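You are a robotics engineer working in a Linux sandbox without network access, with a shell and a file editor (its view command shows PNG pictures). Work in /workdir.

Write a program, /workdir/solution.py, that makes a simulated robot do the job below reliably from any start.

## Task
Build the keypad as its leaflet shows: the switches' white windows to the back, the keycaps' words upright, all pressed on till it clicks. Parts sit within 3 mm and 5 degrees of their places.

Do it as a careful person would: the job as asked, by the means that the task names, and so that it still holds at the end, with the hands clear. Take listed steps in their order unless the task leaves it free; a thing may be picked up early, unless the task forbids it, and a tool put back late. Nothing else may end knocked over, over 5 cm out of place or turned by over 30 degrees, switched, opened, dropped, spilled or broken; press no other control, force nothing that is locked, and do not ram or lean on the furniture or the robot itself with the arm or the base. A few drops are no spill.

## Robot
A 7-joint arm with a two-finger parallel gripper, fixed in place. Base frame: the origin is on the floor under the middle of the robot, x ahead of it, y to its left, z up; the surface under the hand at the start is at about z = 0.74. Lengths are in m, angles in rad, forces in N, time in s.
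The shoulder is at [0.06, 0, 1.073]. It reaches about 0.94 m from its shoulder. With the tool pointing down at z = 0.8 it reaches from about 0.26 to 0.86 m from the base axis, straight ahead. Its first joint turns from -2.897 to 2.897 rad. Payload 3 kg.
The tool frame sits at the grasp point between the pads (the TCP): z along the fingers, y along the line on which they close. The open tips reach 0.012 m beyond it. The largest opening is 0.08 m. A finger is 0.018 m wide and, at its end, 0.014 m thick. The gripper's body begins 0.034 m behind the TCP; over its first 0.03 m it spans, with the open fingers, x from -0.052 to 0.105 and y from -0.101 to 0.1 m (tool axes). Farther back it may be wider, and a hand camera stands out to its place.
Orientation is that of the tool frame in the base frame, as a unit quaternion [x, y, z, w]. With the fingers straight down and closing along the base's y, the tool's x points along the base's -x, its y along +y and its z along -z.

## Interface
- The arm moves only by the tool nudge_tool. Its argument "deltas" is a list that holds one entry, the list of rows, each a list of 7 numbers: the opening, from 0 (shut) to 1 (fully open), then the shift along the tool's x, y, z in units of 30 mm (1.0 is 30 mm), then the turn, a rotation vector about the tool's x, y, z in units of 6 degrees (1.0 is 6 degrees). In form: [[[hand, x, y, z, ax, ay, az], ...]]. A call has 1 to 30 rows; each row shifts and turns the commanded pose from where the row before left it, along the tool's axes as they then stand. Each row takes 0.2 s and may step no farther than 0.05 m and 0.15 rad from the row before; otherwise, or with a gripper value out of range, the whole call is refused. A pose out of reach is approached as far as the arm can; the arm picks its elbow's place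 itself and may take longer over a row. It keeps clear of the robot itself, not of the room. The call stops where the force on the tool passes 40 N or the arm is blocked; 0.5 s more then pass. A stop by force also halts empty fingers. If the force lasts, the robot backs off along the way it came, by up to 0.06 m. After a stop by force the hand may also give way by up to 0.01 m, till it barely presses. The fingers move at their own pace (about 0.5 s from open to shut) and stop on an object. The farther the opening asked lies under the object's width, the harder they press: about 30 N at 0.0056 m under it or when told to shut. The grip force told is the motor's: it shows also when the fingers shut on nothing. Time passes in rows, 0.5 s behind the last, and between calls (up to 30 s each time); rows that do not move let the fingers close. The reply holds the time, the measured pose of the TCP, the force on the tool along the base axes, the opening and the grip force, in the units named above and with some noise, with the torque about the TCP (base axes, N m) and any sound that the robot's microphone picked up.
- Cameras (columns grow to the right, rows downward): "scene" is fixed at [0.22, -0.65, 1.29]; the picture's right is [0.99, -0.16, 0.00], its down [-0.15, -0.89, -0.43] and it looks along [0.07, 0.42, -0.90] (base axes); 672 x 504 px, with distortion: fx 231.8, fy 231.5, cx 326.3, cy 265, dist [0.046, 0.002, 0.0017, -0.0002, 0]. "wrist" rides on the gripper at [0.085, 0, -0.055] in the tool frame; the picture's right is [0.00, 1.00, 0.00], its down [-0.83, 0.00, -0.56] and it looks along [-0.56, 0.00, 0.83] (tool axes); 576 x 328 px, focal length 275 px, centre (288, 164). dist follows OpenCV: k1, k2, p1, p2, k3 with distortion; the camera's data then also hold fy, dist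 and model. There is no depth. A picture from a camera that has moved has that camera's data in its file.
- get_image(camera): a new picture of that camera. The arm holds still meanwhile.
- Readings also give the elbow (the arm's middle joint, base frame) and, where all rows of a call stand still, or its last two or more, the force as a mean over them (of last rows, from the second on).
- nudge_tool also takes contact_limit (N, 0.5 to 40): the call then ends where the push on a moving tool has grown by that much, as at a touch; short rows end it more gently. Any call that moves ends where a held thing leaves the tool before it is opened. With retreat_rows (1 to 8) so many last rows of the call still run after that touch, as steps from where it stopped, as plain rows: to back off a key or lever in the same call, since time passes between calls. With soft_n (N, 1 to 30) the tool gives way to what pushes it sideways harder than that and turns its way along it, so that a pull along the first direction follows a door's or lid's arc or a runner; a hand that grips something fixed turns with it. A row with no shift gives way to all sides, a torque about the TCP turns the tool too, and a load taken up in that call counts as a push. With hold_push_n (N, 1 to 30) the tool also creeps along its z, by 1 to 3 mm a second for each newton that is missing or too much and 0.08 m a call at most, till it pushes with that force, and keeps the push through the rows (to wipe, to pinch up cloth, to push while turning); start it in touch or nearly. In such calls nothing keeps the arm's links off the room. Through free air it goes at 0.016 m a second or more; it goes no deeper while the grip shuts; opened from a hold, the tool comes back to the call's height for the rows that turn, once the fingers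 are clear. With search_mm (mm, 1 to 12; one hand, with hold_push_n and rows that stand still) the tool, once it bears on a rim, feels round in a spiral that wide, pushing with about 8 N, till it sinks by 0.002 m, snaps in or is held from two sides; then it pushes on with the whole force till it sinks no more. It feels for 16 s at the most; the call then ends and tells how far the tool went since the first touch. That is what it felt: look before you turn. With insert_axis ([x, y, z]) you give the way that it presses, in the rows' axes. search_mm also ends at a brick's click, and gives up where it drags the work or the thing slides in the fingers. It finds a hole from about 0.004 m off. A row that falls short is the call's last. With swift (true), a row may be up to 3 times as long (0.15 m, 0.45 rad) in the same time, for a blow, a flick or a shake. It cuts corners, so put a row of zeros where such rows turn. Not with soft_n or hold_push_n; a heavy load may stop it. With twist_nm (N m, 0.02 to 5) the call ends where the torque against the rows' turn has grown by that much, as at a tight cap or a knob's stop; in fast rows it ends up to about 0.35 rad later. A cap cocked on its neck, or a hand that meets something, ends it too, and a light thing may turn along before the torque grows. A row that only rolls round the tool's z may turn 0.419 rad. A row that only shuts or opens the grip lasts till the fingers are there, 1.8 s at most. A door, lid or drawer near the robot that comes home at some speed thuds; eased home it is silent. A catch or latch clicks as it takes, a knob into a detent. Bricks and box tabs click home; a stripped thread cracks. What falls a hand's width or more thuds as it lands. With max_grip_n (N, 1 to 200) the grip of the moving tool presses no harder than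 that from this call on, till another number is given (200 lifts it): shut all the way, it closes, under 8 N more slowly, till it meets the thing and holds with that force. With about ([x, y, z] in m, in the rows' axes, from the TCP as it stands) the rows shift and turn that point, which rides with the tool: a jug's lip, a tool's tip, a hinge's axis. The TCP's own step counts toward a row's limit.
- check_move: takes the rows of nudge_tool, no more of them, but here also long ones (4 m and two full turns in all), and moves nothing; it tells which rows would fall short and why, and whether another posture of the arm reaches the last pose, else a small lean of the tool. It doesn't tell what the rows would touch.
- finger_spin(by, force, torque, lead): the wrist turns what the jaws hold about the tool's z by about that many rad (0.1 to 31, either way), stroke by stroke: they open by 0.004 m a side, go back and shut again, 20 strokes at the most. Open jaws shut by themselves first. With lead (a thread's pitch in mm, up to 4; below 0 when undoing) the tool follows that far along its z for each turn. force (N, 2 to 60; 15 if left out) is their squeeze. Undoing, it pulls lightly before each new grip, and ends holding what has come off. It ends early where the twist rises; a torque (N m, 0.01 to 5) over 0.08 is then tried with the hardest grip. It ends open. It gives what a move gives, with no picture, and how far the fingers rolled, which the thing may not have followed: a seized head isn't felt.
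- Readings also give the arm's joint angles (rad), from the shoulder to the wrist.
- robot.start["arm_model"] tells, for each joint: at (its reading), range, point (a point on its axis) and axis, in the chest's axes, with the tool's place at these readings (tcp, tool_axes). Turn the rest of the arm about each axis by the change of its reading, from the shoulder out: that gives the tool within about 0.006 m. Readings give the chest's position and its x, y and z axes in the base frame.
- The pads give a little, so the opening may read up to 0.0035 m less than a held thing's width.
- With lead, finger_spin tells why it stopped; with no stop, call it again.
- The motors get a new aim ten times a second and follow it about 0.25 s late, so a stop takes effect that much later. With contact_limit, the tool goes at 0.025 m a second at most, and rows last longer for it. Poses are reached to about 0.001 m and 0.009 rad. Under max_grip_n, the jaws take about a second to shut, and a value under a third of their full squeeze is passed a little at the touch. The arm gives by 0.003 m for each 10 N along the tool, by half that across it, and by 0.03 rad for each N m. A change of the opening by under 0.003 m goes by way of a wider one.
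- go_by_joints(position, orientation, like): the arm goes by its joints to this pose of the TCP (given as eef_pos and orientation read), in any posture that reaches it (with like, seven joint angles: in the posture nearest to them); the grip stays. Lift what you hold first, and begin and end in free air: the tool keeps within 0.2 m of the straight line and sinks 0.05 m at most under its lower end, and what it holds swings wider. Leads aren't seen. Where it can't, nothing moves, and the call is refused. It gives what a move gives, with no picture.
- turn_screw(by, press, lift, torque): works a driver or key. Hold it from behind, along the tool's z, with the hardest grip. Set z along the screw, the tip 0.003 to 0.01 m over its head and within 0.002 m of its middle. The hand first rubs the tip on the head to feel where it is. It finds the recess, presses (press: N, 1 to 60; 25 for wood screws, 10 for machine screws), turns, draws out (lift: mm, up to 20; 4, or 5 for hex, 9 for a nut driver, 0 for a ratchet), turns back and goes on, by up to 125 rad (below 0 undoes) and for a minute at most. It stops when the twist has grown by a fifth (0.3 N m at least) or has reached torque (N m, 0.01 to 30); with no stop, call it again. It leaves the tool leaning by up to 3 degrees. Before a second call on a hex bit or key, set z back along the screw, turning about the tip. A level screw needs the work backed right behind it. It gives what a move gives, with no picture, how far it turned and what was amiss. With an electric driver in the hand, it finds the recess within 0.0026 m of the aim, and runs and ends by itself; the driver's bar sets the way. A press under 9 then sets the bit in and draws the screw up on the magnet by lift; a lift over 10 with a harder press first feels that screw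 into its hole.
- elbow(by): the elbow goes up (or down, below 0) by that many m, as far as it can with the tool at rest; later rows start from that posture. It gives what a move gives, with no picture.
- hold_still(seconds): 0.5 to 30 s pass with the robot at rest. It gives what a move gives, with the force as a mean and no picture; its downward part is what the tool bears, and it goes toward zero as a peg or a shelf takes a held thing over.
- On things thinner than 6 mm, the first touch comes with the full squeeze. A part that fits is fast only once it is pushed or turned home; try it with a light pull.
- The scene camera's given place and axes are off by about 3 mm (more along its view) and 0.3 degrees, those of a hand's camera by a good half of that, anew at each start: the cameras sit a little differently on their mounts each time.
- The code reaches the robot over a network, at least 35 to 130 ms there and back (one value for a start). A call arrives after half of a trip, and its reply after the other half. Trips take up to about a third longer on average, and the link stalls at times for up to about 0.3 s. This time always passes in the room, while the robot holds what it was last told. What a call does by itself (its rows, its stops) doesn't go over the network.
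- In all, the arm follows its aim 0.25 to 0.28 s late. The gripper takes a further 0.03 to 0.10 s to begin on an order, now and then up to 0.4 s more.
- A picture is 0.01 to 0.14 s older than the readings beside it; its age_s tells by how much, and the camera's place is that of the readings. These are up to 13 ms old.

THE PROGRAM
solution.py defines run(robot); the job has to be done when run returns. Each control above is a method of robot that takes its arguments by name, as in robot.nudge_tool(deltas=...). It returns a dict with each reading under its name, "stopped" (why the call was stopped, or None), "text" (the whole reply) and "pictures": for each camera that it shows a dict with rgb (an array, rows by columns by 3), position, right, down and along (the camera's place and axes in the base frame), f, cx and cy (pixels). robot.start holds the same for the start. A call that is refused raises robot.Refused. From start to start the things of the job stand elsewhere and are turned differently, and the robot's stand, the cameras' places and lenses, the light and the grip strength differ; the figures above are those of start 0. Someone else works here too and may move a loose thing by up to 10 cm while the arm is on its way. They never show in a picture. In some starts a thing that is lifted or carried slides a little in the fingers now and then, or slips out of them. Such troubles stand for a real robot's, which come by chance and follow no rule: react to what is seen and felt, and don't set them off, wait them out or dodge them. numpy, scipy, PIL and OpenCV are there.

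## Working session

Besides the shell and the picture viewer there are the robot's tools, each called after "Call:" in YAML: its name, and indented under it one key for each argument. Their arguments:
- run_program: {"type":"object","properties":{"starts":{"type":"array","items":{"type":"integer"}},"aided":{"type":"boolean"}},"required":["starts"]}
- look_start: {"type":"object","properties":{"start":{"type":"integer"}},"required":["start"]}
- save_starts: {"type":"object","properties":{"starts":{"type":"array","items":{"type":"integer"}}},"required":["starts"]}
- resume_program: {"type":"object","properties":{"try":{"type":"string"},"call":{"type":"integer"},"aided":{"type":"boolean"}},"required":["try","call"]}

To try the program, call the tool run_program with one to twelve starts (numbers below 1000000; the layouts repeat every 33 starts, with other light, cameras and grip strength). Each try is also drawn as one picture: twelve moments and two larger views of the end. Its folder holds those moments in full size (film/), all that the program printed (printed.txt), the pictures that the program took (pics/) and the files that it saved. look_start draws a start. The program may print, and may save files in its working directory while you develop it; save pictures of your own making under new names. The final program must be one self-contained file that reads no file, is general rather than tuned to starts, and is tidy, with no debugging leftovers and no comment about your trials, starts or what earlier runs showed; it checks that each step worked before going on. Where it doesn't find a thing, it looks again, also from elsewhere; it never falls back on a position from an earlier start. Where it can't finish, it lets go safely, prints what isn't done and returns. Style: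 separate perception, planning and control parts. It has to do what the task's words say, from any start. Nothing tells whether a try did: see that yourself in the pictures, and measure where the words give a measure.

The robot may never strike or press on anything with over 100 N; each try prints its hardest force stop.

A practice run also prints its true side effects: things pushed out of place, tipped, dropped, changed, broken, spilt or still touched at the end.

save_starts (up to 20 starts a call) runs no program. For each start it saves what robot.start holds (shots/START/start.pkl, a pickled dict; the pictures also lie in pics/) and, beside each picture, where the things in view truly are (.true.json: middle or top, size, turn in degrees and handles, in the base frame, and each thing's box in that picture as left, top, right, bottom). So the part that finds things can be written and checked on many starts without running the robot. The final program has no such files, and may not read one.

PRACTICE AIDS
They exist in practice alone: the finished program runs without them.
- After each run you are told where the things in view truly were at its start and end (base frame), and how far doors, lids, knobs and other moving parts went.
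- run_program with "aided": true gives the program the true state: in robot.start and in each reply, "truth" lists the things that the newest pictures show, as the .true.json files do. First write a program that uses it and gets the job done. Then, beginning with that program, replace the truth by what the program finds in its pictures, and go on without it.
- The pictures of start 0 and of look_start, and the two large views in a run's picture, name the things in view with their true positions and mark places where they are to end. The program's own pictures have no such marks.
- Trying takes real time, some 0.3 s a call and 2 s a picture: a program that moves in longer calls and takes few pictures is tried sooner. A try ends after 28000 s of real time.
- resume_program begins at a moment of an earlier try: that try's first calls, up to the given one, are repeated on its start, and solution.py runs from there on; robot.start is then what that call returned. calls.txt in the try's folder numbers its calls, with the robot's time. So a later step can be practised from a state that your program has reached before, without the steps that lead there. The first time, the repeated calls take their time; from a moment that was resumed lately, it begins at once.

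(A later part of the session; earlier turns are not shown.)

```bash
cd /workdir; cat src/41_plan.py src/42_place.py dev/trace.py
```

```text
class Relief:
    """The height of whatever stands on the bench, on a grid round the keypad's first place."""

    CELL, HALF = 1 * MM, 750

    def __init__(self, frame, height):
        self.frame, self.heights = frame, np.full((2 * self.HALF,) * 2, height, np.float32)

    def cells(self, points):
        local = apply(inverse(self.frame), points)[..., :2]
        return np.clip(np.rint(local / self.CELL).astype(int) + self.HALF, 0, 2 * self.HALF - 1)

    def window(self, points, margin):
        """The slices of the grid that hold some points, and the places of their cells."""
        cells, margin = self.cells(points).reshape(-1, 2), int(margin / self.CELL)
        slices = tuple(map(slice, np.maximum(cells.min(0) - margin, 0), np.minimum(cells.max(0) + margin + 1, 2 * self.HALF)))
        return slices, apply(self.frame, np.stack([*((np.mgrid[slices] - self.HALF) * self.CELL), 0 * self.heights[slices]], -1))

    def under(self, points):
        return self.heights[tuple(np.moveaxis(self.cells(points), -1, 0))]

    def copy(self, least=0.0):
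        return Relief(self.frame, np.maximum(self.heights, least))

    def add(self, shape, pose, margin=1 * MM):
        """Raises the relief to a shape at its pose, grown by a margin."""
        slices, places = self.window(apply(pose, shape.corners), margin)
        above = places.reshape(-1, 3) + Z
        tops = above[:, 2] - np.concatenate([shape.cast(eyes, -pose[2:3, :3])[0] for eyes in
                                             np.array_split(apply(inverse(pose), above), 1 + len(above) // 4000)])
        tops = ndimage.maximum_filter(tops.reshape(places.shape[:2]), 2 * int(margin / self.CELL) + 1)
        self.heights[slices] = np.maximum(self.heights[slices], tops)
        return self

    def gaps(self, poses, points):
        """For each pose of the tool: how far the lowest of its points stays above the relief."""
        poses = np.reshape(poses, (-1, 4, 4))
        points = points @ poses[:, :3, :3].mT + poses[:, None, :3, 3]
        return (points[..., 2] - self.under(points)).min(1)


def viewpoint(target, facing, slant, height, pitch=0.0):
    """The tool's pose from which the camera, at a height over a target, sees it at a slant from the plumb."""
    axes = tool_down(facing) @ turn(Y * pitch)
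    eye = target + turn(Z * facing) @ (-height * np.tan(slant), 0, height)
    return pose_of(eye - axes @ GIVEN_MOUNT[:3, 3], axes)


def plan_view(kinematics, relief, place, small, facings):
    """A pose for a close look at a place, from another side than those already used; None if there is none."""
    outward, poses, costs = heading(place - kinematics.shoulder), [], []
    heights, best_slant = ((0.122, 0.15, 0.19), 32 if facings else 16) if small else ((0.2, 0.25), 28)
    for twist, slant, height, pitch in itertools.product(range(-105, 196, 15), (16, 28, 36, 44, 52), heights, (0, -12, -24)):
        if slant + pitch < 45:
            poses.append(viewpoint(place, outward + twist * DEG, slant * DEG, height, pitch * DEG))
            apart = min((abs(wrapped(outward + twist * DEG - facing)) for facing in facings), default=np.pi) / DEG
            costs.append(abs(slant - best_slant) / 10 - pitch / 12 + height / 0.03 + abs(twist) / 90 + max(80 - apart, 0) / 15)
    poses = np.array(poses)[np.argsort(costs)]
    poses = poses[relief.gaps(poses, hand_points(FULL_OPENING)) > 3 * MM]
    for first in range(0, len(poses), 200):
        reached = kinematics.solve(poses[first:first + 200])[1]
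        if reached.any():
            return poses[first + reached.argmax()]
    return None


def plan_last_look(keypad, seated, small):
    """The tool's pose beside the keypad, turned as at a seat, from which the camera sees both the seat and the held part."""
    if not small:
        return shifted(seated, 0.11 * Z - 0.125 * keypad[:3, 1])
    pose = shifted(seated, 40 * MM * Z - 45 * MM * seated[:3, 0])
    back = apply(inverse(keypad), pose[:3, 3])[1]
    return shifted(pose, (np.copysign(65 * MM, back) - back) * keypad[:3, 1])


def plan_route(kinematics, relief, start, end, points):
    """Poses that lead up from one pose, along clear of the relief and down to another; None if there are none."""
    tops = [shifted(pose, Z * np.clip(2 * MM - gap, 0, 0.07)) for pose, gap in zip((start, end), relief.gaps([start, end], points))]
    least = min(2 * MM, *relief.gaps(tops, points)) - 1 * MM
    best = (np.inf, None)
    for farthest, rise in ((1, 0), (1, 0.015), (1, 0.04), (0.72, 0.015), (0.66, 0.04), (0.58, 0.08), (0.5, 0.14)):
        vias = [kinematics.from_polar(bearing, min(distance, farthest), height + rise, *rest)
                for bearing, distance, height, *rest in map(kinematics.polar, tops)]
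        stops = [tops[0], *vias, tops[1]] if rise else tops
        poses = np.array([pose for pair in itertools.pairwise(stops) for pose in kinematics.sweep(*pair)[1:]])
        if best[0] and relief.gaps(poses, points).min() >= least:
            strained = np.count_nonzero(~kinematics.solve(poses)[1][:-1])
            best = min(best, (strained, [tops[0], *poses, end]), key=lambda pair: pair[0])
    return best[1]


def plan_straightening(kinematics, relief, pose, joints):
    """A pose to which the arm can swing by its joints, clear of the relief, to get its elbow upright; None if there is none."""
    bearing, distance, height, *rest = kinematics.polar(pose)
    for farthest, rise in ((1, 0.03), (0.65, 0.08), (0.5, 0.15)):
        target = kinematics.from_polar(bearing, min(distance, farthest), min(height + rise, 1.05), *rest)
        upright, fits = kinematics.solve(target)
        if fits[0] and relief.gaps(kinematics.forward(np.linspace(joints, upright[0], 20))[0], hand_points(FULL_OPENING)).min() > 0:
            return target
    return None


@dataclass
class Grasp:
    hold: Hold
    grip: np.ndarray                  # the tool in the hold's frame, once the pads have squared the part up
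    tool: np.ndarray                  # the tool in the room, as the fingers close
    opening: float
    mounts: bool                      # whether the part can go straight to its seat


def both_ways(*values):
    return np.array([0, *(sign * value for value in values for sign in (1, -1))], float)


def best_rest(kind, hold, grip):
    """The turn about the closing line at which a part is best set down with the hand clear of the bench, and its cost."""
    corners, hand = apply(inverse(hold.frame), kind.shape.corners), apply(grip, REST_POINTS)
    for tilt, cost in kind.rests.items():
        for angle in (tilt * DEG, -tilt * DEG):
            up = np.array([-np.sin(angle), 0, np.cos(angle)])
            if (hand @ up).min() > (corners @ up).min() + 0.5 * MM:
                return angle, cost
    return None, np.inf


def grips(kind, hold, pose):
    """The ways to lay the pads on a hold whose frame is at a pose: (cost, grip, whether it mounts the part)."""
    aside = np.arange(-12, 13, 3) * MM if hold.length < 0.02 else np.arange(-60, 61, 15) * MM
    for flip, pitch in itertools.product((0, np.pi), np.arange(-180, 180, 6) * DEG):
        axes = tool_down(flip) @ turn(Y * pitch)
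        if (pose[:3, :3] @ axes)[2, 2] > -np.cos(52 * DEG):
            continue
        if pitch == 0 and (abs(pose[2, 1]) < np.sin(5 * DEG) or not kind.small):
            for offset, (rank, tips) in itertools.product(hold.places, enumerate(hold.tips)):
                yield abs(offset) / 0.012 + rank - 10, pose_of((offset, 0, tips + TIP), axes), True
        across, along = hold.face @ axes[:, 0], hold.face @ axes[:, 2]
        for offset, depth in itertools.product(aside, np.array([0, 1.5, 3, 4.5, 6, 8]) * MM):
            under = hold.face[(np.abs(across - offset) < PAD_WIDTH / 2 - 0.5 * MM) & (along < depth - 0.5 * MM)]
            grip = pose_of(hold.middle + axes @ (offset, 0, depth - TIP), axes)
            if len(under) >= 8 and depth - (under @ axes[:, 2]).min() > 1.6 * MM and grip[2, 3] + TIP * axes[2, 2] - abs(axes[2, 0]) * PAD_WIDTH / 2 > hold.deepest:
                lopsided = abs(under[:, 0].mean()) / (0.2 * hold.length) + np.linalg.norm(hold.frame[:3, 3]) / 0.04
                yield (2 * max(1 - len(under) / 36, 0) + lopsided + 0.5 * abs(offset) / aside.max()
                       + best_rest(kind, hold, grip)[1]), grip, False


def grasp_options(kind, hold, pose):
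    """Grasps by a hold, also such that meet the part askew or off its middle and right it as they shut: (cost, grasp)."""
    frame = pose @ hold.frame
    ways = [way for way in grips(kind, hold, frame) if way[0] < np.inf]
    wide, boxy = hold.width > 0.03, kind.small and kind.folds == 4
    rolls = both_ways(2, 4, 5.5) if wide else both_ways(6, 12, 18) if kind.small else both_ways(6)
    skews, slides = both_ways(10, 20) if boxy else both_ways(), both_ways(4, 8.5) if wide else both_ways()
    for roll, skew, slide in itertools.product(rolls * DEG, skews * DEG, slides * MM):
        lean = frame @ turned(X * roll + Z * skew, hold.middle) @ pose_of(Y * slide)
        deeper = pose_of(Z * (hold.width / 2 + abs(slide)) * abs(np.sin(roll)))
        spread = hold.width + hold.length * abs(np.sin(skew)) + 2 * abs(slide)
        awkward = abs(roll) / (5 * DEG) + abs(skew) / (8 * DEG) + abs(slide) / (4 * MM)
        if abs(lean[2, 1]) > np.sin(24 * DEG) or abs(roll) > 7 * DEG and abs(lean[2, 1]) > abs(frame[2, 1]):
            continue
        for cost, grip, mounts in ways:
            if not (mounts and (roll or skew)):
                tool = lean @ grip @ deeper
                cost += awkward + np.arccos(min(-tool[2, 2], 1)) / (40 * DEG)
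                for margin, penalty in ((7 * MM, 0), (4 * MM, 1)):
                    if spread + margin <= FULL_OPENING:
                        yield cost + penalty, Grasp(hold, grip @ deeper, tool, spread + margin, mounts)


def plan_grasp(kinematics, relief, kind, pose, seat, failed=()):
    """The best grasp that the arm reaches with the hand clear of the relief, if possible unlike failed ones; None if there is none."""
    options = sorted((option for hold in kind.holds for option in grasp_options(kind, hold, pose)), key=lambda option: option[0])
    best = (25, None)
    for first in range(0, len(options), 1000):
        if options[first][0] > best[0]:
            break
        costs, grasps = map(np.array, zip(*options[first:first + 1000]))
        tools, openings = np.array([grasp.tool for grasp in grasps]), np.array([grasp.opening for grasp in grasps])
        costs[~kinematics.within_reach(tools)] = np.inf
        for tool in failed:
            costs += 8 * ((np.linalg.norm(tools[:, :3, 3] - tool[:3, 3], axis=1) < 6 * MM) & (np.abs(tools[:, :3, 1] @ tool[:3, 1]) > 0.97))
        for opening in np.unique(openings):
            alike = np.flatnonzero((openings == opening) & (costs < best[0]))
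            if len(alike):
                gaps = relief.gaps(tools[alike], hand_points(opening, grasps[alike[0]].hold.width))
                costs[alike] += np.where(gaps < 0.5 * MM, np.inf, 2 * ramp(gaps, 2 * MM, 0.5 * MM))
        for index in np.array_split(np.argsort(costs), 10):
            index = index[costs[index] < best[0]]
            if len(index):
                seated = [seat @ grasp.grip if grasp.mounts else grasp.tool for grasp in grasps[index]]
                index = index[kinematics.solve(tools[index])[1] & kinematics.solve(seated)[1]]
            if len(index):
                best = (costs[index[0]], grasps[index[0]])
    return best[1]


def best_stroke(kinematics, relief, kind, pose):
    """The shift along the bench that best brings a part within reach and away from other things."""
    corners, inward = apply(pose, kind.shape.corners), unit((kinematics.shoulder - pose[:3, 3]) * (1, 1, 0))
    ring = pose[:3, 3] + np.c_[circle(2 * kind.radius + 0.03, count=36), np.zeros(36)]

    def drawback(stroke):
        blocked = ramp(relief.under(corners + stroke).max() - corners[:, 2].min(), 1 * MM, 4 * MM)
        crowded = np.mean(relief.under(ring + stroke) > corners[:, 2].min() + 3 * MM)
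        return 2 * blocked + 4 * crowded + max(np.hypot(*(pose[:3, 3] + stroke - kinematics.shoulder)[:2]) - 0.72, 0) / 0.01

    return min((turn(Z * angle * DEG) @ inward * (0.02 if kind.small else 0.028) for angle in range(0, 360, 20)), key=drawback)


def plan_drag(kinematics, relief, kind, pose):
    """The poses between which the shut fingertips, bearing on a part's top, draw it aside; None if there are none."""
    outward, stroke = heading(pose[:3, 3] - kinematics.shoulder), best_stroke(kinematics, relief, kind, pose)
    top = np.r_[pose[:2, 3], apply(pose, kind.shape.corners)[:, 2].max()] if kind.small else pose[:3, 3] - stroke / 2
    ends = np.array([(x, y, TIP) for x in np.array([-0.5, 0.5]) * PAD_WIDTH for y in (-FINGER_THICKNESS, FINGER_THICKNESS)])
    for lean, twist in itertools.product(np.arange(5, 46, 5) * DEG, np.array([0, 90, -90, 180]) * DEG):
        axes = turn(Z * outward) @ turn(-Y * lean) @ tool_down(twist)
        edge = ends[np.argsort(ends @ axes[2])[:2]].mean(0)
        start = pose_of(top - axes @ edge, axes)
        poses = [shifted(start, 10 * MM * Z), start, shifted(start, stroke)]
        if kinematics.solve(poses)[1].all() and relief.gaps(poses, hand_points(0)).min() > -1 * MM:
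            return poses[1:]
    return None


def plan_set_down(kinematics, relief, kind, hold, grip):
    """The tool's pose for setting a held part down on free bench, turned as on the keypad; None if there is none."""
    rest = turned(Y * (best_rest(kind, hold, grip)[0] or 0))
    rest[2, 3] -= lowest(kind.shape, rest @ inverse(hold.frame))
    slices, places = relief.window(apply(relief.frame, [(-0.45, -0.3, 0), (0.3, 0.15, 0)]), 0)
    room = ndimage.distance_transform_edt(np.pad(relief.heights[slices] < BENCH + 2 * MM, 1))[1:-1, 1:-1] * relief.CELL
    places, room = places[::15, ::15].reshape(-1, 3), room[::15, ::15].ravel()
    needed = (0.03 if kind.small else 0.085) + np.linalg.norm(hold.frame[:3, 3])
    costs = (np.abs(np.linalg.norm((places - kinematics.shoulder)[:, :2], axis=1) - 0.52) / 0.05
             + np.linalg.norm(places - relief.frame[:3, 3], axis=1) / 0.15
             + 8 * ramp(room, needed + 0.025, needed / 2) + 2 * ramp(room, 0.12, 0.05))
    yaws = heading(relief.frame[:3, 0]) + heading(hold.frame[:3, 0]) + np.array(sorted(range(-180, 180, 15), key=abs)) * DEG
    corners = apply(inverse(hold.frame @ grip), kind.shape.corners)
    for place in places[np.argsort(costs)[:150:3]]:
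        tools = np.array([pose_of(place, turn(Z * yaw)) @ rest @ grip for yaw in yaws])
        good = (kinematics.solve(tools)[1] & (relief.gaps(tools, corners) > -1 * MM)
                & (relief.gaps(tools, hand_points(hold.width + 6 * MM, hold.width)) > 0))
        if good.any():
            return tools[good.argmax()]
    return None


class Workplace:
    """What is known of the bench: the keypad and its progress, the floor round it and what stands tall."""

    TRAVEL_LEVEL = BENCH + 55 * MM

    def __init__(self, keypad):
        self.keypad, self.done = keypad, 0
        self.frame = pose_of((*keypad[:2, 3], BENCH), keypad[:3, :3])
        self.bounds = apply(self.frame, [(-0.7, -0.36, 0), (0.6, 0.5, 0)])
        self.floor = Relief(self.frame, BENCH + CLUTTER_HEIGHT)
        self.tall = Relief(self.frame, BENCH)
        self.leaflet = None

    @property
    def fixtures(self):
        return [(keypad_shape(self.done), self.keypad)] + [(LEAFLET, self.leaflet)] * (self.leaflet is not None)

    def seat(self, step):
        return self.keypad @ step.seat

    def is_fitted(self, pose):
        """Whether a pose is that of a small part already put in."""
        return any(step.kind.small and np.linalg.norm((self.seat(step) - pose)[:3, 3]) < 6 * MM for step in STEPS[:self.done])

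    def is_in_seat(self, step, pose):
        """Whether a step's part, at a pose, only needs pressing home."""
        off = step_between(self.seat(step), pose)
        return (np.hypot(*off[:2]) < 1.5 * MM and off[2] < 5.5 * MM and tilt_of(pose) < 8 * DEG
                and (step.kind is KNOB_KIND or abs(off[5]) < 8 * DEG))

    def note_floor(self, views, points, margin, without=()):
        """Brings the floor round some points up to date."""
        slices, places = self.floor.window(points, margin)
        heights = floor_heights(views, places, [*without, self.fixtures[0]])
        self.floor.heights[slices] = np.where(np.isnan(heights), self.floor.heights[slices], heights)

    def note_tall(self, leaflet):
        """Keeps the hand off the leaflet, off whatever stands in line with it, and off walls beside the bench."""
        self.leaflet = leaflet
        slices, places = self.floor.window(apply(self.frame, [(-1, -1, 0), (1, 1, 0)]), 0)
        covered = self.floor.heights > BENCH + 1 * MM
        wide = cv2.morphologyEx(np.uint8(covered), cv2.MORPH_OPEN, np.ones((70, 70))) > 0
        behind = apply(inverse(leaflet), places)[..., 1]
        self.tall.heights[wide] = BENCH + np.maximum(behind[wide] * LEAFLET_SLOPE, 0)
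        shown = np.flatnonzero((self.floor.heights < BENCH + 1 * MM).sum(1) > 30)
        self.tall.heights[:shown[0]] = self.tall.heights[shown[-1]:] = BENCH + 1
        self.tall.add(LEAFLET, leaflet, 1 * MM)

    def obstacles(self, clutter=CLUTTER_HEIGHT):
        """The relief of everything, with things of unknown height taken to be so high."""
        floor = np.where(self.floor.heights > BENCH + CLUTTER_HEIGHT - 1 * MM, BENCH + clutter, self.floor.heights)
        return self.tall.copy(floor).add(*self.fixtures[0])

    def airspace(self):
        return self.tall.copy(self.TRAVEL_LEVEL)


# ---- development trace ----
import time as _time, pickle as _pickle, traceback as _tb
np.set_printoptions(suppress=True, linewidth=200, precision=2)
_jl = open('joints.txt', 'w', buffering=1); _log = open('log.txt', 'w', buffering=1); _S = dict(n=0, pic=0, clock=0, t0=_time.time(), scout=None, kp={}, calls=[])
def L(*a): print('[%4d %4.0fs p%d]' % (_S['n'], _S['clock'], _S['pic']), *a, file=_log)
def fmt(p): return '%s yaw %.1f tilt %.1f' % (np.round(p[:3, 3] * 1e3, 1), heading(p[:3, 0]) / DEG, tilt_of(p) / DEG)
class Spy:
    def __init__(s, robot): s.r = robot; s.start = robot.start; s.Refused = robot.Refused
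    def __getattr__(s, k):
        def f(**kw):
            r = getattr(s.r, k)(**kw); _S['n'] += 1; _S['clock'] = r.get('clock', _S['clock']); _S['pic'] += k == 'get_image'
            if 'width' in r: _S['calls'].append((k, kw, {a: b for a, b in r.items() if a not in ('pictures', 'text')})); _S['last'] = r; print(_S['n'], k, len(kw.get('deltas', [[]])[0]), r['clock'], r['eef_pos'], r['joint angles'], r['elbow'], r['width'], r['force'], file=_jl)
            if r.get('heard'): L('   HEARD', r['heard'], r['eef_pos'])
            if 'search_mm' in kw: L('   SEARCH', r['eef_pos'], r['force'], ' | '.join(l for l in r['text'].split('\n') if l.split(':')[0] not in ('clock','eef_pos','orientation','force','mean force','ft_torque','width','grip_force','joint angles','elbow','chest position','chest axes') and not l.startswith('joints allow'))[:300])
            elif r['stopped']: L('   stopped', r['stopped'][:110], r['eef_pos'], r['force'])
            elif 'short' in r['text']: L('   TEXT', [l for l in r['text'].split('\n') if 'short' in l], r.get('joint angles'))
            elif 'force' in r and np.linalg.norm(r['force']) > 9: L('   FORCE', r['eef_pos'], r['force'])
            if _S.get('verbose') and k != 'get_image': _S['verbose'](r)
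            return r
        return f
def wrap(owner, name, after=None, before=None):
    g = globals() if owner is None else None
    old = g[name] if g else getattr(owner, name)
    def new(*a, **k):
        if before: before(*a, **k)
        r = old(*a, **k)
        if after: after(r, *a, **k)
        return r
    if g: g[name] = new
    else: setattr(owner, name, new)
_views = {}
def _pic(v, arm):
    v.no = _S['pic']; _views[v.no] = (v.tool, arm.width); _S['scout'] and _S['kp'].update({v.no: (_S['scout'].place.keypad, _S['scout'].place.done)})
wrap(Arm, 'picture', _pic)
def _fit(r, shape, pose, views, *a, **k):
    import sys
    who = sys._getframe(2).f_code.co_name
    if who in ('pick', 'follow_keypad', 'regard_held', 'rise_of'):
        L('  fit', who, [v.no for v in views], 'score %.2f' % r.score, 'moved', step_between(pose, r.pose) * [1e3, 1e3, 1e3, 57.3, 57.3, 57.3])
wrap(None, 'fit_shape', _fit)
def _conv(r, kind, fit, views):
    o = overlap(kind, fit.pose[None], views)
    L('  seen', kind.name, [v.no for v in views], fmt(fit.pose), 'edge %.2f ov %.2f' % (fit.score, o[0][0] / o[1][0]), 'word %.2f %.2f' % word_match(kind.word, fit.pose, views) if kind.word else '', 'belief %.2f' % r)
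wrap(None, 'conviction', _conv)
wrap(None, 'refind', lambda r, shape, pose, *a: L('  refind %.2f' % r.score, fmt(r.pose), step_between(pose, r.pose) * [1e3, 1e3, 1e3, 57.3, 57.3, 57.3]))
wrap(None, 'find_base', lambda r, *a: L('  find_base %.2f' % r.score, fmt(r.pose)))
wrap(Scout, 'examine', lambda r, s, kind, lead, *a: (r is None and L('  nothing at', lead * 1e3), a and L('  STRAY lead', apply(inverse(s.place.keypad), lead) * 1e3, 'found' if r else 'not found')))
wrap(Scout, 'take_stock', lambda r, s: (L('survey', [v.no for v in s.overview], 'keypad', fmt(s.place.keypad), 'leaflet', fmt(inverse(s.place.frame) @ s.place.leaflet)), _S.update(scout=s),
     cv2.imwrite('relief%d.png' % _S['pic'], cv2.applyColorMap(np.uint8(np.clip((s.place.obstacles().heights.T[::-2, ::2] - BENCH) * 5000, 0, 255)), cv2.COLORMAP_VIRIDIS))))
def _grasp(g, kin, relief, kind, pose, seat, *a):
    if g is None: L('  NO GRASP')
    else: L('  grasp', 'MOUNTS' if g.mounts else 'rest %.0f' % (best_rest(kind, g.hold, g.grip)[0] / DEG), 'hold', kind.holds.index(g.hold), 'r %.3f' % kin.polar(g.tool)[1], 'twist %.0f lean %.0f pitch %.0f askew %.0f open %.1f' % (kin.polar(g.tool)[3] / DEG, 180 - tilt_of(g.tool) / DEG, 180 - tilt_of(g.grip) / DEG, np.linalg.norm(step_between(pose @ g.hold.frame @ g.grip, g.tool)[3:]) / DEG, (g.opening - g.hold.width) * 1e3), 'tip', apply(g.grip, (0, 0, TIP))[[0, 2]] * 1e3)
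    if g is None or not g.mounts:
        sl, _ = relief.window(pose[:3, 3], 0.3); _pickle.dump((relief.frame, sl, relief.heights[sl].astype(np.float32), kind.name, pose, seat), open('plan%d.pkl' % _S['n'], 'wb'))
wrap(None, 'plan_grasp', _grasp)
wrap(Fitter, 'mount', before=lambda s, step: L('STEP', step.name, 'real %.0f' % (_time.time() - _S['t0'])))
wrap(Fitter, 'pick', lambda r, s, sighting, grasp: L('  picked w %.1f' % (s.arm.width * 1e3), 'off', (s.held.grip - grasp.grip)[:3, 3] * 1e3))
wrap(Fitter, 'let_go', before=lambda s: L('  let go', fmt(s.arm.pose), 'F', s.arm.force))
wrap(Fitter, 'press', lambda r, s, step: L('  PRESSED', s.arm.clicked))
wrap(Fitter, 'drag', before=lambda s, g: L('  DRAG'))
wrap(None, 'rise_of', lambda r, step, keypad, count, views: L('  seated', step.name, '%.1f' % (r * 1e3), 'ov %.2f' % np.divide(*overlap(step.kind, (keypad @ step.seat)[None], views))[0], 'kp', fmt(keypad)))
def _creep0(s, target, *a):
    _S['rows'] = []; R = s.place.keypad[:3, :3]
    _S['verbose'] = lambda r: _S['rows'].append('%.1f,%.1f,%.1f(%.0f,%.0f,%.1f)' % (*((np.array(r['eef_pos']) - target[:3, 3]) @ R * 1e3), *(np.array(r.get('mean force', r['force'])) @ R)))
def _creep1(r, *a): _S['verbose'] = None; _S['rows'] and L('  creep', ' '.join(_S['rows']))
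wrap(Fitter, 'creep', _creep1, _creep0)
_init = Mishap.__init__
def _mis(s, *a): r = _S['last']; L('MISHAP', *a, r['eef_pos'], 'w', r['width'], 'q', r['joint angles']); _init(s, *a)
Mishap.__init__ = _mis
_run = run
def run(robot):
    try: _run(Spy(robot))
    except Exception: L(_tb.format_exc()); print(_tb.format_exc()[-900:])
    L('END real %.0f' % (_time.time() - _S['t0']))
    s = _S['scout']
    if s: _pickle.dump(dict(calls=_S['calls'], kp=_S['kp'], views=_views, mount=s.arm.camera.mount, grey=s.arm.camera.grey, keypad=s.place.keypad, frame=s.place.frame, leaflet=s.place.leaflet, done=s.place.done), open('state.pkl', 'wb'))
```

```bash
cd /workdir; cat src/00_head.py src/20_product.py src/30_see.py
```

```text
"""Assembles the keypad of the leaflet: board, plate, seven switches, seven keycaps, two knobs.

The file has five parts: geometry, the product, perception, planning and control; the job at
its end ties them together. Lengths are in m and angles in rad unless a name says otherwise.
A pose is a 4 x 4 matrix. In the keypad's frame x points right, y to the back and z up.
"""
import itertools
from contextlib import suppress
from dataclasses import dataclass
from functools import cache, cached_property, partial, reduce

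import cv2
import numpy as np
from scipy import ndimage
from scipy.spatial.transform import Rotation

MM = 1e-3
DEG = np.pi / 180
X, Y, Z = np.eye(3)



# ======================================================================================
# The product and the hand
# ======================================================================================

STUDS = [(-69, -19), (-69, 19), (69, -23), (69, 23)]
SHAFTS = [(46, 16), (46, -16)]
# A finger does not fit between the two rows. So the keys go on in zigzag from the left, each held
# by its right half, where the other row is still empty.
KEYS = {"red": (-54, -16), "white": (-43, 16), "green": (-32, -16), "purple": (-21, 16),
        "yellow": (-10, -16), "orange": (1, 16), "blue": (12, -16)}

BENCH = 0.74
BASE_HEIGHT, TRAY_HEIGHT, RAIL_HEIGHT = 12 * MM, 6 * MM, 12 * MM
CLUTTER_HEIGHT, LOW_CLUTTER = 26 * MM, 10 * MM       # a safe guess and a bold one at the height of unknown things
BASE = Shape([Solid("base", rounded(162.5, 70.3, 5.7), 0), Solid("stripe", square(136, 4.1, (0, -33.1)), 0.2)]
             + [Solid("brass", circle(7, at, 12), 0, 8) for at in STUDS]
             + [Solid("stud", circle(4, at, 12), 8, 15.6) for at in STUDS]
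             + [Solid("stud", circle(4, at, 12), 15.6, 19.5, circle(1.9, at, 12)) for at in STUDS], 1.5)
BOARD = Shape([Solid("green", square(150, 58), -1.6, 0), Solid("sockets", square(80, 40, (-21, 0)), -5, -1.6)]
              + [Solid("bare", circle(4.4, at, 12), 0) for at in STUDS]
              + [Solid("bare", circle(4.8, at, 12), 0) for at in KEYS.values()]
              + [Solid("gold", circle(2.2, np.add(at, pad), 8), 0)
                 for at in KEYS.values() for pad in ((-3.8, 3.8), (2.5, 5.0))]
              + [Solid("encoder", square(12, at=at), 0, 5.5) for at in SHAFTS]
              + [Solid("shaft", circle(6, at, 12), 5.5, 19) for at in SHAFTS], 1.5)
PLATE = Shape([Solid("steel", square(150, 58), 0), Solid("feet", square(130, 40), -5, -4)]
              + [Solid("hole", circle(4.4, at, 12), 0.02) for at in STUDS]
              + [Solid("hole", square(14, at=at), 0.02) for at in [*KEYS.values(), *SHAFTS]], 1.5)
SWITCH = Shape([Solid("black", circle(3.8, count=8), -9.25, -5.95),
                Solid("black", square(13.7), -5.95, -0.95),
                Solid("black", square(15.6), -0.95, 1.55),
                Solid("black", square(15.6), 1.55, 5.5, square(12.1)),
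                Solid("teal", square(7.2, 6.6), 5.5, 5.7),
                Solid("teal", square(4, 1.3), 5.7, 9.25), Solid("teal", square(1.3, 4), 5.7, 9.25),
                Solid("white", square(8.1, 3.2, (0, 5)), 4.5, 5.65)], 0.8)
CAP = Shape([Solid("side", square(18), -5.5, -1), Solid("side", square(18), -1, 5.5, square(13.8)),
             Solid("top", square(13.8), 5.5)], 0.8)
KNOB = Shape([Solid("knurl", circle(20.2, count=24), -8, 7),
              Solid("knurl", circle(20.2, count=24), 7, 8, circle(18, count=24)),
              Solid("white", circle(18, count=24), 8)], 0.8)
WORDS = dict(zip(KEYS, ("ERASE", "COPY", "WRITE", "TEST", "CHECK", "HALT", "EJECT")))
DARK_WORDS = ("COPY", "HALT", "CHECK")
WORD_LENGTH, CAP_TOP = 11.3 * MM, 5.5 * MM


class Hold:
    """Two opposite faces of a part by which the pads can take it (given in mm).

    The pads close along the y of its frame. With levels for the fingertips and places along its x,
    the best first, it serves to mount the part; without them, only to move or right it.
    """

    def __init__(self, width, length, low, high, tips=(), places=(0,), yaw=0.0, at=(0, 0), deepest=-np.inf):
        self.frame = pose_of(np.r_[at, 0] * MM, turn(Z * yaw * DEG))
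        self.width, self.length, self.deepest = width * MM, length * MM, deepest * MM
        self.tips, self.places = np.array(tips) * MM, np.array(places) * MM
        self.middle = Z * (low + high) / 2 * MM
        self.face = np.array([(u, 0, z) for u in np.arange(0.5 - length / 2, length / 2)
                              for z in np.arange(low + 0.25, high, 0.5)]) * MM - self.middle


@dataclass(eq=False)
class Kind:
    """A sort of part: how it looks, how it may lie, how it is held and how it goes in."""
    name: str
    shape: Shape
    looks: dict                       # its materials, each with the likeness that it shows and a weight
    holds: list
    radius: float
    folds: int                        # in how many turns about its z its outline is the same
    entry: float                      # how far above its seat it meets the rim, stud or shaft
    rests: dict                       # tilts in degrees at which it may be set down, and their costs
    word: str = ""
    double: "Kind" = None             # another part that can be mistaken for it

    @property
    def small(self):
        return self.radius < 0.02

    @cached_property
    def envelope(self):
        """A shape that holds it however it is turned."""
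        reach = 1.5 * self.radius / MM
        return Shape([Solid("air", circle(2 * reach), -reach, reach)], 20)

    @property
    def crown(self):
        """The point on which to press it."""
        return np.array([0 if self.small else 29 * MM, 0, self.shape.corners[:, 2].max() if self.small else 0])


BOARD_KIND = Kind("board", BOARD, {"green": ("green", 1), "encoder": ("not green", 2), "shaft": ("not green", 2)},
                  [Hold(58, 130, -1.6, 0, tips=(-3.2, -2.6, -2), places=(0, -12, 12, -24, 24, -36, 36))]
                  + [Hold(6, 3, 7, 19, yaw=yaw, at=at, deepest=6.5) for at in SHAFTS for yaw in range(0, 180, 30)],
                  radius=60 * MM, folds=2, entry=11.5 * MM, rests={0: 0})
PLATE_KIND = Kind("plate", PLATE, {"steel": ("steel", 1), "hole": ("not steel", 1)},
                  [Hold(58, 130, -2, 0, tips=(-3.2, -2.6, -2), places=(0, -12, 12, -24, 24, -36, 36))],
                  radius=60 * MM, folds=2, entry=9.5 * MM, rests={0: 0})
SWITCH_KIND = Kind("switch", SWITCH, {"black": ("black", 1), "teal": ("teal", 2), "white": ("window", 2)},
                   [Hold(15.6, 15, -1, 1.5, tips=[-0.2], places=[7]), Hold(15.6, 15, -1, 1.5, yaw=90)],
                   radius=10 * MM, folds=4, entry=5 * MM, rests={0: 0, 33.5: 3, 42: 3.5, 78: 8, 90: 8.5, 118: 11})
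TOPPLING = {0: 0, 12: 0.8, 24: 1.6, 36: 2.5, 42: 3, 90: 9, 108: 9.5, 120: 10.5}
KNOB_KIND = Kind("knob", KNOB, {"white": ("white", 1), "knurl": ("knurl", 0.5)},
                 [Hold(20.2, 3, -8, 7, tips=(3, 4), yaw=yaw) for yaw in range(0, 180, 30)],
                 radius=11 * MM, folds=24, entry=9.3 * MM, rests=TOPPLING)
CAP_KINDS = {colour: Kind(colour + " keycap", CAP, {"side": (colour, 1), "top": (colour, 1)},
                          [Hold(18, 18, -5.5, -1, tips=(-4, -3.4, -2.8), places=[8.3]), Hold(18, 18, -5.5, -1, yaw=90)],
                          radius=10 * MM, folds=4, entry=2.5 * MM, rests=TOPPLING, word=word,
                          double=KNOB_KIND if colour == "white" else None)
             for colour, word in WORDS.items()}


class Step:
    """A part and its seat in the keypad's frame (given in mm)."""

    def __init__(self, name, kind, at, height, yaw=0.0):
        self.name, self.kind = name, kind
        self.seat = pose_of(np.r_[at, height] * MM, turn(Z * yaw * DEG))


STEPS = ([Step("board", BOARD_KIND, (0, 0), 9.6), Step("plate", PLATE_KIND, (0, 0), 14.3)]
         + [Step(f"switch for the {colour} key", SWITCH_KIND, at, 15.25) for colour, at in KEYS.items()]
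         + [Step(f"{colour} keycap", CAP_KINDS[colour], at, 27.15) for colour, at in KEYS.items()]
         + [Step("front knob", KNOB_KIND, SHAFTS[1], 27, yaw=-30), Step("back knob", KNOB_KIND, SHAFTS[0], 27, yaw=90)])
SEAT_PLAY = 1.9 * MM


@cache
def keypad_shape(count):
    """The keypad after so many steps."""
    return Shape(BASE.solids + [solid.moved(step.seat[:3, 3]) for step in STEPS[:count] for solid in step.kind.shape.solids
                                if count < 2 or solid.material not in ("bare", "gold", "sockets", "feet")], 1.2)


LEAFLET = Shape([Solid("paper", square(420, 203, (0, 98.5)), 10, 265, square(420, 56, (0, 172)))], 6)
LEAFLET_SLOPE = np.tan(60 * DEG)

CAMERA_AXIS = unit(np.array([-0.5624, 0, 0.8269]))
GIVEN_MOUNT = pose_of((0.085, 0, -0.055), np.array([Y, np.cross(CAMERA_AXIS, Y), CAMERA_AXIS]).T)
FULL_OPENING = 0.08


def finger_shape(opening):
    gap = opening / MM / 2
    return Shape([solid for side in (1, -1) for solid in (
        Solid("finger", square(18, 16, (0, side * (gap + 8))), -8, 9.5, square(18, 14.5, (0, side * (gap + 7.25)))),
        Solid("finger", square(21, 16, (0, side * (gap + 19))), -40, -7, square(18, 9, (0, side * (gap + 12)))))], 4)


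def box_points(xs, ys, zs, spacing):
    """Points through a box that is given by its bounds in mm."""
    ranges = [np.linspace(low, high, int((high - low) / spacing) + 2) for low, high in (xs, ys, zs)]
    return np.stack(np.meshgrid(*ranges), -1).reshape(-1, 3) * MM


TIP, PAD_WIDTH, FINGER_THICKNESS = 12.3 * MM, 18 * MM, 14.3 * MM
HAND_POINTS = np.vstack([box_points((-50, 37), (-95, 95), (-32.1, -32), 12), box_points((-52, 40), (-102, 102), (-90, -47), 50),
                         box_points((62, 77), (-27, 27), (-34.1, -34), 12), box_points((92, 107), (-27, 27), (-53.1, -53), 12),
                         box_points((-65, 110), (-65, 65), (-130, -85), 70), box_points((-65, 65), (-65, 65), (-280, -180), 130)])


def hand_points(opening, shut=None):
    """Points of the hand that may touch things as the fingers go from one opening to another."""
    inner, outer = (opening if shut is None else shut) / MM / 2, opening / MM / 2
    finger = np.vstack([box_points((-9, 9), (inner, outer + FINGER_THICKNESS / MM), (TIP / MM, TIP / MM), 3),
                        box_points((-9, 9), (outer, outer + 16), (-8, 5), 9), box_points((-10, 10), (outer + 8, outer + 26), (-22, -22), 11)])
    return np.unique(np.vstack([HAND_POINTS, finger, finger * (1, -1, 1)]), axis=0)


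REST_POINTS = np.unique(hand_points(0) * (1, 0, 1), axis=0)

# ======================================================================================
# Perception
# ======================================================================================

HUES = {"red": (5, 9, 0.3), "orange": (27, 8, 0.4), "yellow": (49, 9, 0.45), "green": (132, 22, 0.2), "teal": (183, 10, 0.3),
        "blue": (220, 9, 0.48), "purple": (268, 22, 0.25)}     # middle and half width in degrees, least strength
BENCH_TINT = np.array([0.82, 1, 1.185])


def disc(diameter):
    return cv2.getStructuringElement(cv2.MORPH_ELLIPSE, (int(diameter) | 1,) * 2)


def likeness(rgb, grey, material):
    """How much each pixel looks like a material, from 0 to 1."""
    if material.startswith("not "):
        return 1 - likeness(rgb, grey, material[4:])
    glare = ramp(rgb[..., 1], 240, 250)
    rgb = (rgb / grey / np.median(rgb[..., 1] / grey[1])).astype(np.float32)
    hue, _, value = cv2.cvtColor(rgb, cv2.COLOR_RGB2HSV).transpose(2, 0, 1)
    spread = value - np.minimum.reduce(cv2.split(rgb))
    if material in HUES:
        middle, width, palest = HUES[material]
        coloured = (ramp(np.abs((hue - middle + 180) % 360 - 180), 1.5 * width, width)
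                    * ramp(spread / (value + 0.06), palest, palest + 0.15) * ramp(value, 0.08, 0.16))
        return cv2.morphologyEx(coloured, cv2.MORPH_CLOSE, disc(11))
    red, green, blue = np.log(cv2.GaussianBlur(rgb, (0, 0), 0.8) + 0.06).transpose(2, 0, 1)
    coolness = blue - 0.7 * green - 0.3 * red
    plain = ramp(np.abs(red + blue - 2 * green), 0.25, 0.15) * ramp(value, 0.2, 0.35)
    white = plain * ramp(coolness, -0.07, -0.03) * ramp(coolness, 0.16, 0.08) * ramp(value, 0.35, 0.55)
    shaded_cream = ramp(np.abs(hue - 50), 22, 15) * ramp(spread, 0.42, 0.32) * ramp(value, 0.15, 0.25)
    return {"black": ramp(value + 1.5 * spread + 0.8 * np.maximum(coolness - 0.15, 0), 0.8, 0.5),
            "bench": ramp(coolness, 0.1, 0.17) * ramp(np.abs(hue - 208), 24, 18) * ramp(coolness * np.sqrt(value), 0.55, 0.45),
            "cream": np.maximum(plain * ramp(coolness, -0.35, -0.25), shaded_cream) * ramp(coolness, -0.03, -0.07),
            "window": ramp(spread / (value + 0.06), 0.2, 0.1) * ramp(value, 0.45, 0.7) * ramp(coolness, -0.1, -0.06),
            "white": white, "steel": white * (1 - glare), "knurl": 0.4 + 0.5 * white}[material]


class Camera:
    """The wrist camera's place on the tool, and the colour in which it shows grey."""

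    def __init__(self):
        self.mount = GIVEN_MOUNT
        self.grey = np.ones(3)


class View:
    """A wrist picture, with the tool's pose and the fingers' opening at that moment."""

    def __init__(self, picture, opening, camera):
        self.rgb = picture["rgb"].astype(np.float32)
        self.focal = picture["f"]
        self.centre = np.array([picture["cx"], picture["cy"]]) - 0.5
        self.size = np.array(self.rgb.shape[1::-1])
        axes = Rotation.from_matrix(np.array([picture[key] for key in ("right", "down", "along")]).T)
        self.tool = pose_of(picture["position"], axes.as_matrix()) @ inverse(GIVEN_MOUNT)
        self.fingers = finger_shape(opening)
        self.camera = camera
        self.maps = {}
        self.ignored = np.zeros(self.rgb.shape[:2], bool)     # the pixels that show things already known

    @property
    def pose(self):
        return self.tool @ self.camera.mount

    def project(self, points):
        local = apply(inverse(self.pose), points)
        return self.focal * local[..., :2] / np.maximum(local[..., 2:], 1e-3) + self.centre

    def rays(self, pixels):
        return unit(np.c_[(pixels - self.centre) / self.focal, np.ones(len(pixels))]) @ self.pose[:3, :3].T

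    def sample(self, pixels, layer=None):
        """The colours, or the values of another layer, at a two-dimensional array of pixels."""
        return cv2.remap(self.rgb if layer is None else layer, pixels.astype(np.float32), None, cv2.INTER_LINEAR,
                         borderMode=cv2.BORDER_REPLICATE)

    def covered(self, things, margin=2):
        """The pixels that shapes at their poses take up."""
        mask = np.zeros(self.rgb.shape[:2], np.uint8)
        for shape, pose in things:
            for solid in shape.solids:
                outline = np.clip(self.project(apply(pose, solid.corners)), -2e4, 2e4)
                cv2.fillConvexPoly(mask, cv2.convexHull(np.rint(outline).astype(np.int32)), 1)
        return cv2.dilate(mask, np.ones((2 * margin + 1,) * 2)) > 0

    @cached_property
    def clear(self):
        """The pixels that show the room rather than the fingers or the picture's rim."""
        mask = ~self.covered([(self.fingers, self.tool)], 4)
        mask[[0, -1]] = mask[:, [0, -1]] = False
        return mask

    def likeness(self, material):
        if material not in self.maps:
            self.maps[material] = likeness(self.rgb, self.camera.grey, material).astype(np.float32)
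        return self.maps[material]

    def evidence(self, material):
        """How much each pixel speaks for a loose part of a material, from -1 to 1."""
        return np.minimum(2 * self.likeness(material) - 1, ~self.ignored) * self.clear

    def inside(self, pixels, margin=4):
        return ((pixels > margin) & (pixels < self.size - 1 - margin)).all(-1)

    def depth_of(self, shape, pose, pixels):
        """How far the pixels' rays get before they meet a shape, and which of its solids they meet."""
        return shape.cast(apply(inverse(pose), self.pose[:3, 3]), self.rays(pixels) @ pose[:3, :3])


@dataclass
class Edges:
    """Points on the edges of a shape as one view should show them."""
    index: np.ndarray
    pixels: np.ndarray
    normals: np.ndarray
    materials: np.ndarray             # behind and ahead of each point, along its normal


def expected_edges(shape, pose, view, hiding=()):
    eye = apply(inverse(pose), view.pose[:3, 3])
    facing = (shape.planes[:, :3] @ eye + shape.planes[:, 3] > 0)[shape.faces]
    index = np.flatnonzero(np.where(shape.facet, facing[:, 0] != facing[:, 1], facing.any(1)))
    pixels = view.project(apply(pose, shape.points[index]))
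    index, pixels = index[view.inside(pixels)], pixels[view.inside(pixels)]
    ahead = view.project(apply(pose, shape.points[index] + shape.tangents[index] * 1e-4))
    normals = unit(ahead - pixels)[:, ::-1] * (1, -1)
    distance = np.linalg.norm(shape.points[index] - eye, axis=1)
    shown = view.depth_of(shape, pose, pixels)[0] > distance - 0.3 * MM
    materials = np.transpose([shape.materials[view.depth_of(shape, pose, pixels + side * normals)[1]]
                              for side in (-0.7, 0.7)])
    shown &= materials[:, 0] != materials[:, 1]
    for other, other_pose in [(view.fingers, view.tool), *hiding]:
        for side in (-2, 2):
            shown &= view.depth_of(other, other_pose, pixels + side * normals)[0] > distance + 2 * MM
    return Edges(index[shown], pixels[shown], normals[shown], materials[shown])


def found_edges(view, edges, reach):
    """For each expected point: how many pixels along its normal an edge lies, and how strong it is."""
    if not len(edges.index):
        return np.zeros(0), np.zeros(0)
    steps = np.arange(-reach - 1, reach + 1.01, 0.5)
    line = edges.pixels[:, None] + steps[:, None] * edges.normals[:, None]
    along = edges.normals[:, None, ::-1] * (1, -1)
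    profile = sum(view.sample(line + side * along) for side in (-0.8, 0, 0.8)) / 3
    slope, steps = profile[:, 2:] - profile[:, :-2], steps[2:-2]
    strength = np.sqrt((slope @ (0.3, 0.55, 0.15)) ** 2 + 0.15 * (slope ** 2).sum(2))
    strength = ndimage.gaussian_filter1d(strength, 0.8, axis=1)
    before, middle, after = strength[:, :-2], strength[:, 1:-1], strength[:, 2:]
    merit = ((middle >= before) & (middle > after)) * np.sqrt(middle) * np.exp(-0.5 * (steps / reach) ** 2)
    best = np.arange(len(merit)), merit.argmax(1)
    fine = (before - after)[best] / ((before - 2 * middle + after)[best] - 1e-9) / 4
    return steps[best[1]] + np.clip(fine, -0.5, 0.5), np.where(merit[best] > 0, middle[best], 0)


@dataclass
class Fit:
    pose: np.ndarray
    score: float = 0.0                # the share of the expected edges that the pictures show


RIGID = np.full(6, 1.0)
LEVEL = np.array([1, 1, 1, 1e-6, 1e-6, 1])
ON_LEVEL = np.array([1, 1, 1e-6, 1e-6, 1e-6, 1])
FIXED = np.full(6, 1e-7)


def fit_shape(shape, pose, views, reaches=(4, 3, 2, 1.5), freedom=RIGID, mount_freedom=FIXED, hiding=()):
    """Moves a shape (and, if allowed, the camera's mount) till its edges lie on those of the views.

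    The freedoms tell how far each may stray along and about its own axes.
    """
    first, camera = pose, views[0].camera
    first_mount, score = camera.mount, 0.0
    stiffness = (0.5 / np.r_[freedom, mount_freedom]) ** 2
    for reach in reaches:
        slopes, offsets, strengths = [], [], []
        for view in views:
            edges = expected_edges(shape, pose, view, hiding)
            offset, strength = found_edges(view, edges, reach)
            relative = inverse(view.pose) @ pose
            points = shape.points[edges.index]
            local = apply(relative, points)
            pull = np.c_[edges.normals, -(edges.normals * local[:, :2]).sum(1) / local[:, 2]]
            pull *= view.focal / local[:, 2:]
            own = pull @ relative[:3, :3]
            slopes.append(np.c_[own, np.cross(points, own), -pull, np.cross(pull, local)])
            offsets.append(offset)
            strengths.append(strength)
        slopes, offsets, strengths = map(np.concatenate, (slopes, offsets, strengths))
        if len(offsets) < 12:
            return Fit(pose)
        strayed = np.r_[step_between(first, pose), step_between(first_mount, camera.mount)]
        trust, step = np.minimum(strengths / 15, 1), np.zeros(12)
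        for spread in reach * np.array([1, 0.6, 0.4, 0.3, 0.2, 0.2]):
            weighted = slopes.T * trust ** 2 / (1 + ((slopes @ step - offsets) / spread) ** 2)
            step = np.linalg.solve(weighted @ slopes + np.diag(stiffness), weighted @ offsets - stiffness * strayed)
        pose, camera.mount = stepped(pose, step[:6]), stepped(camera.mount, step[6:])
        score = np.mean(trust * np.exp(-0.5 * ((slopes @ step - offsets) / 0.6) ** 2))
    return Fit(pose, score)
```

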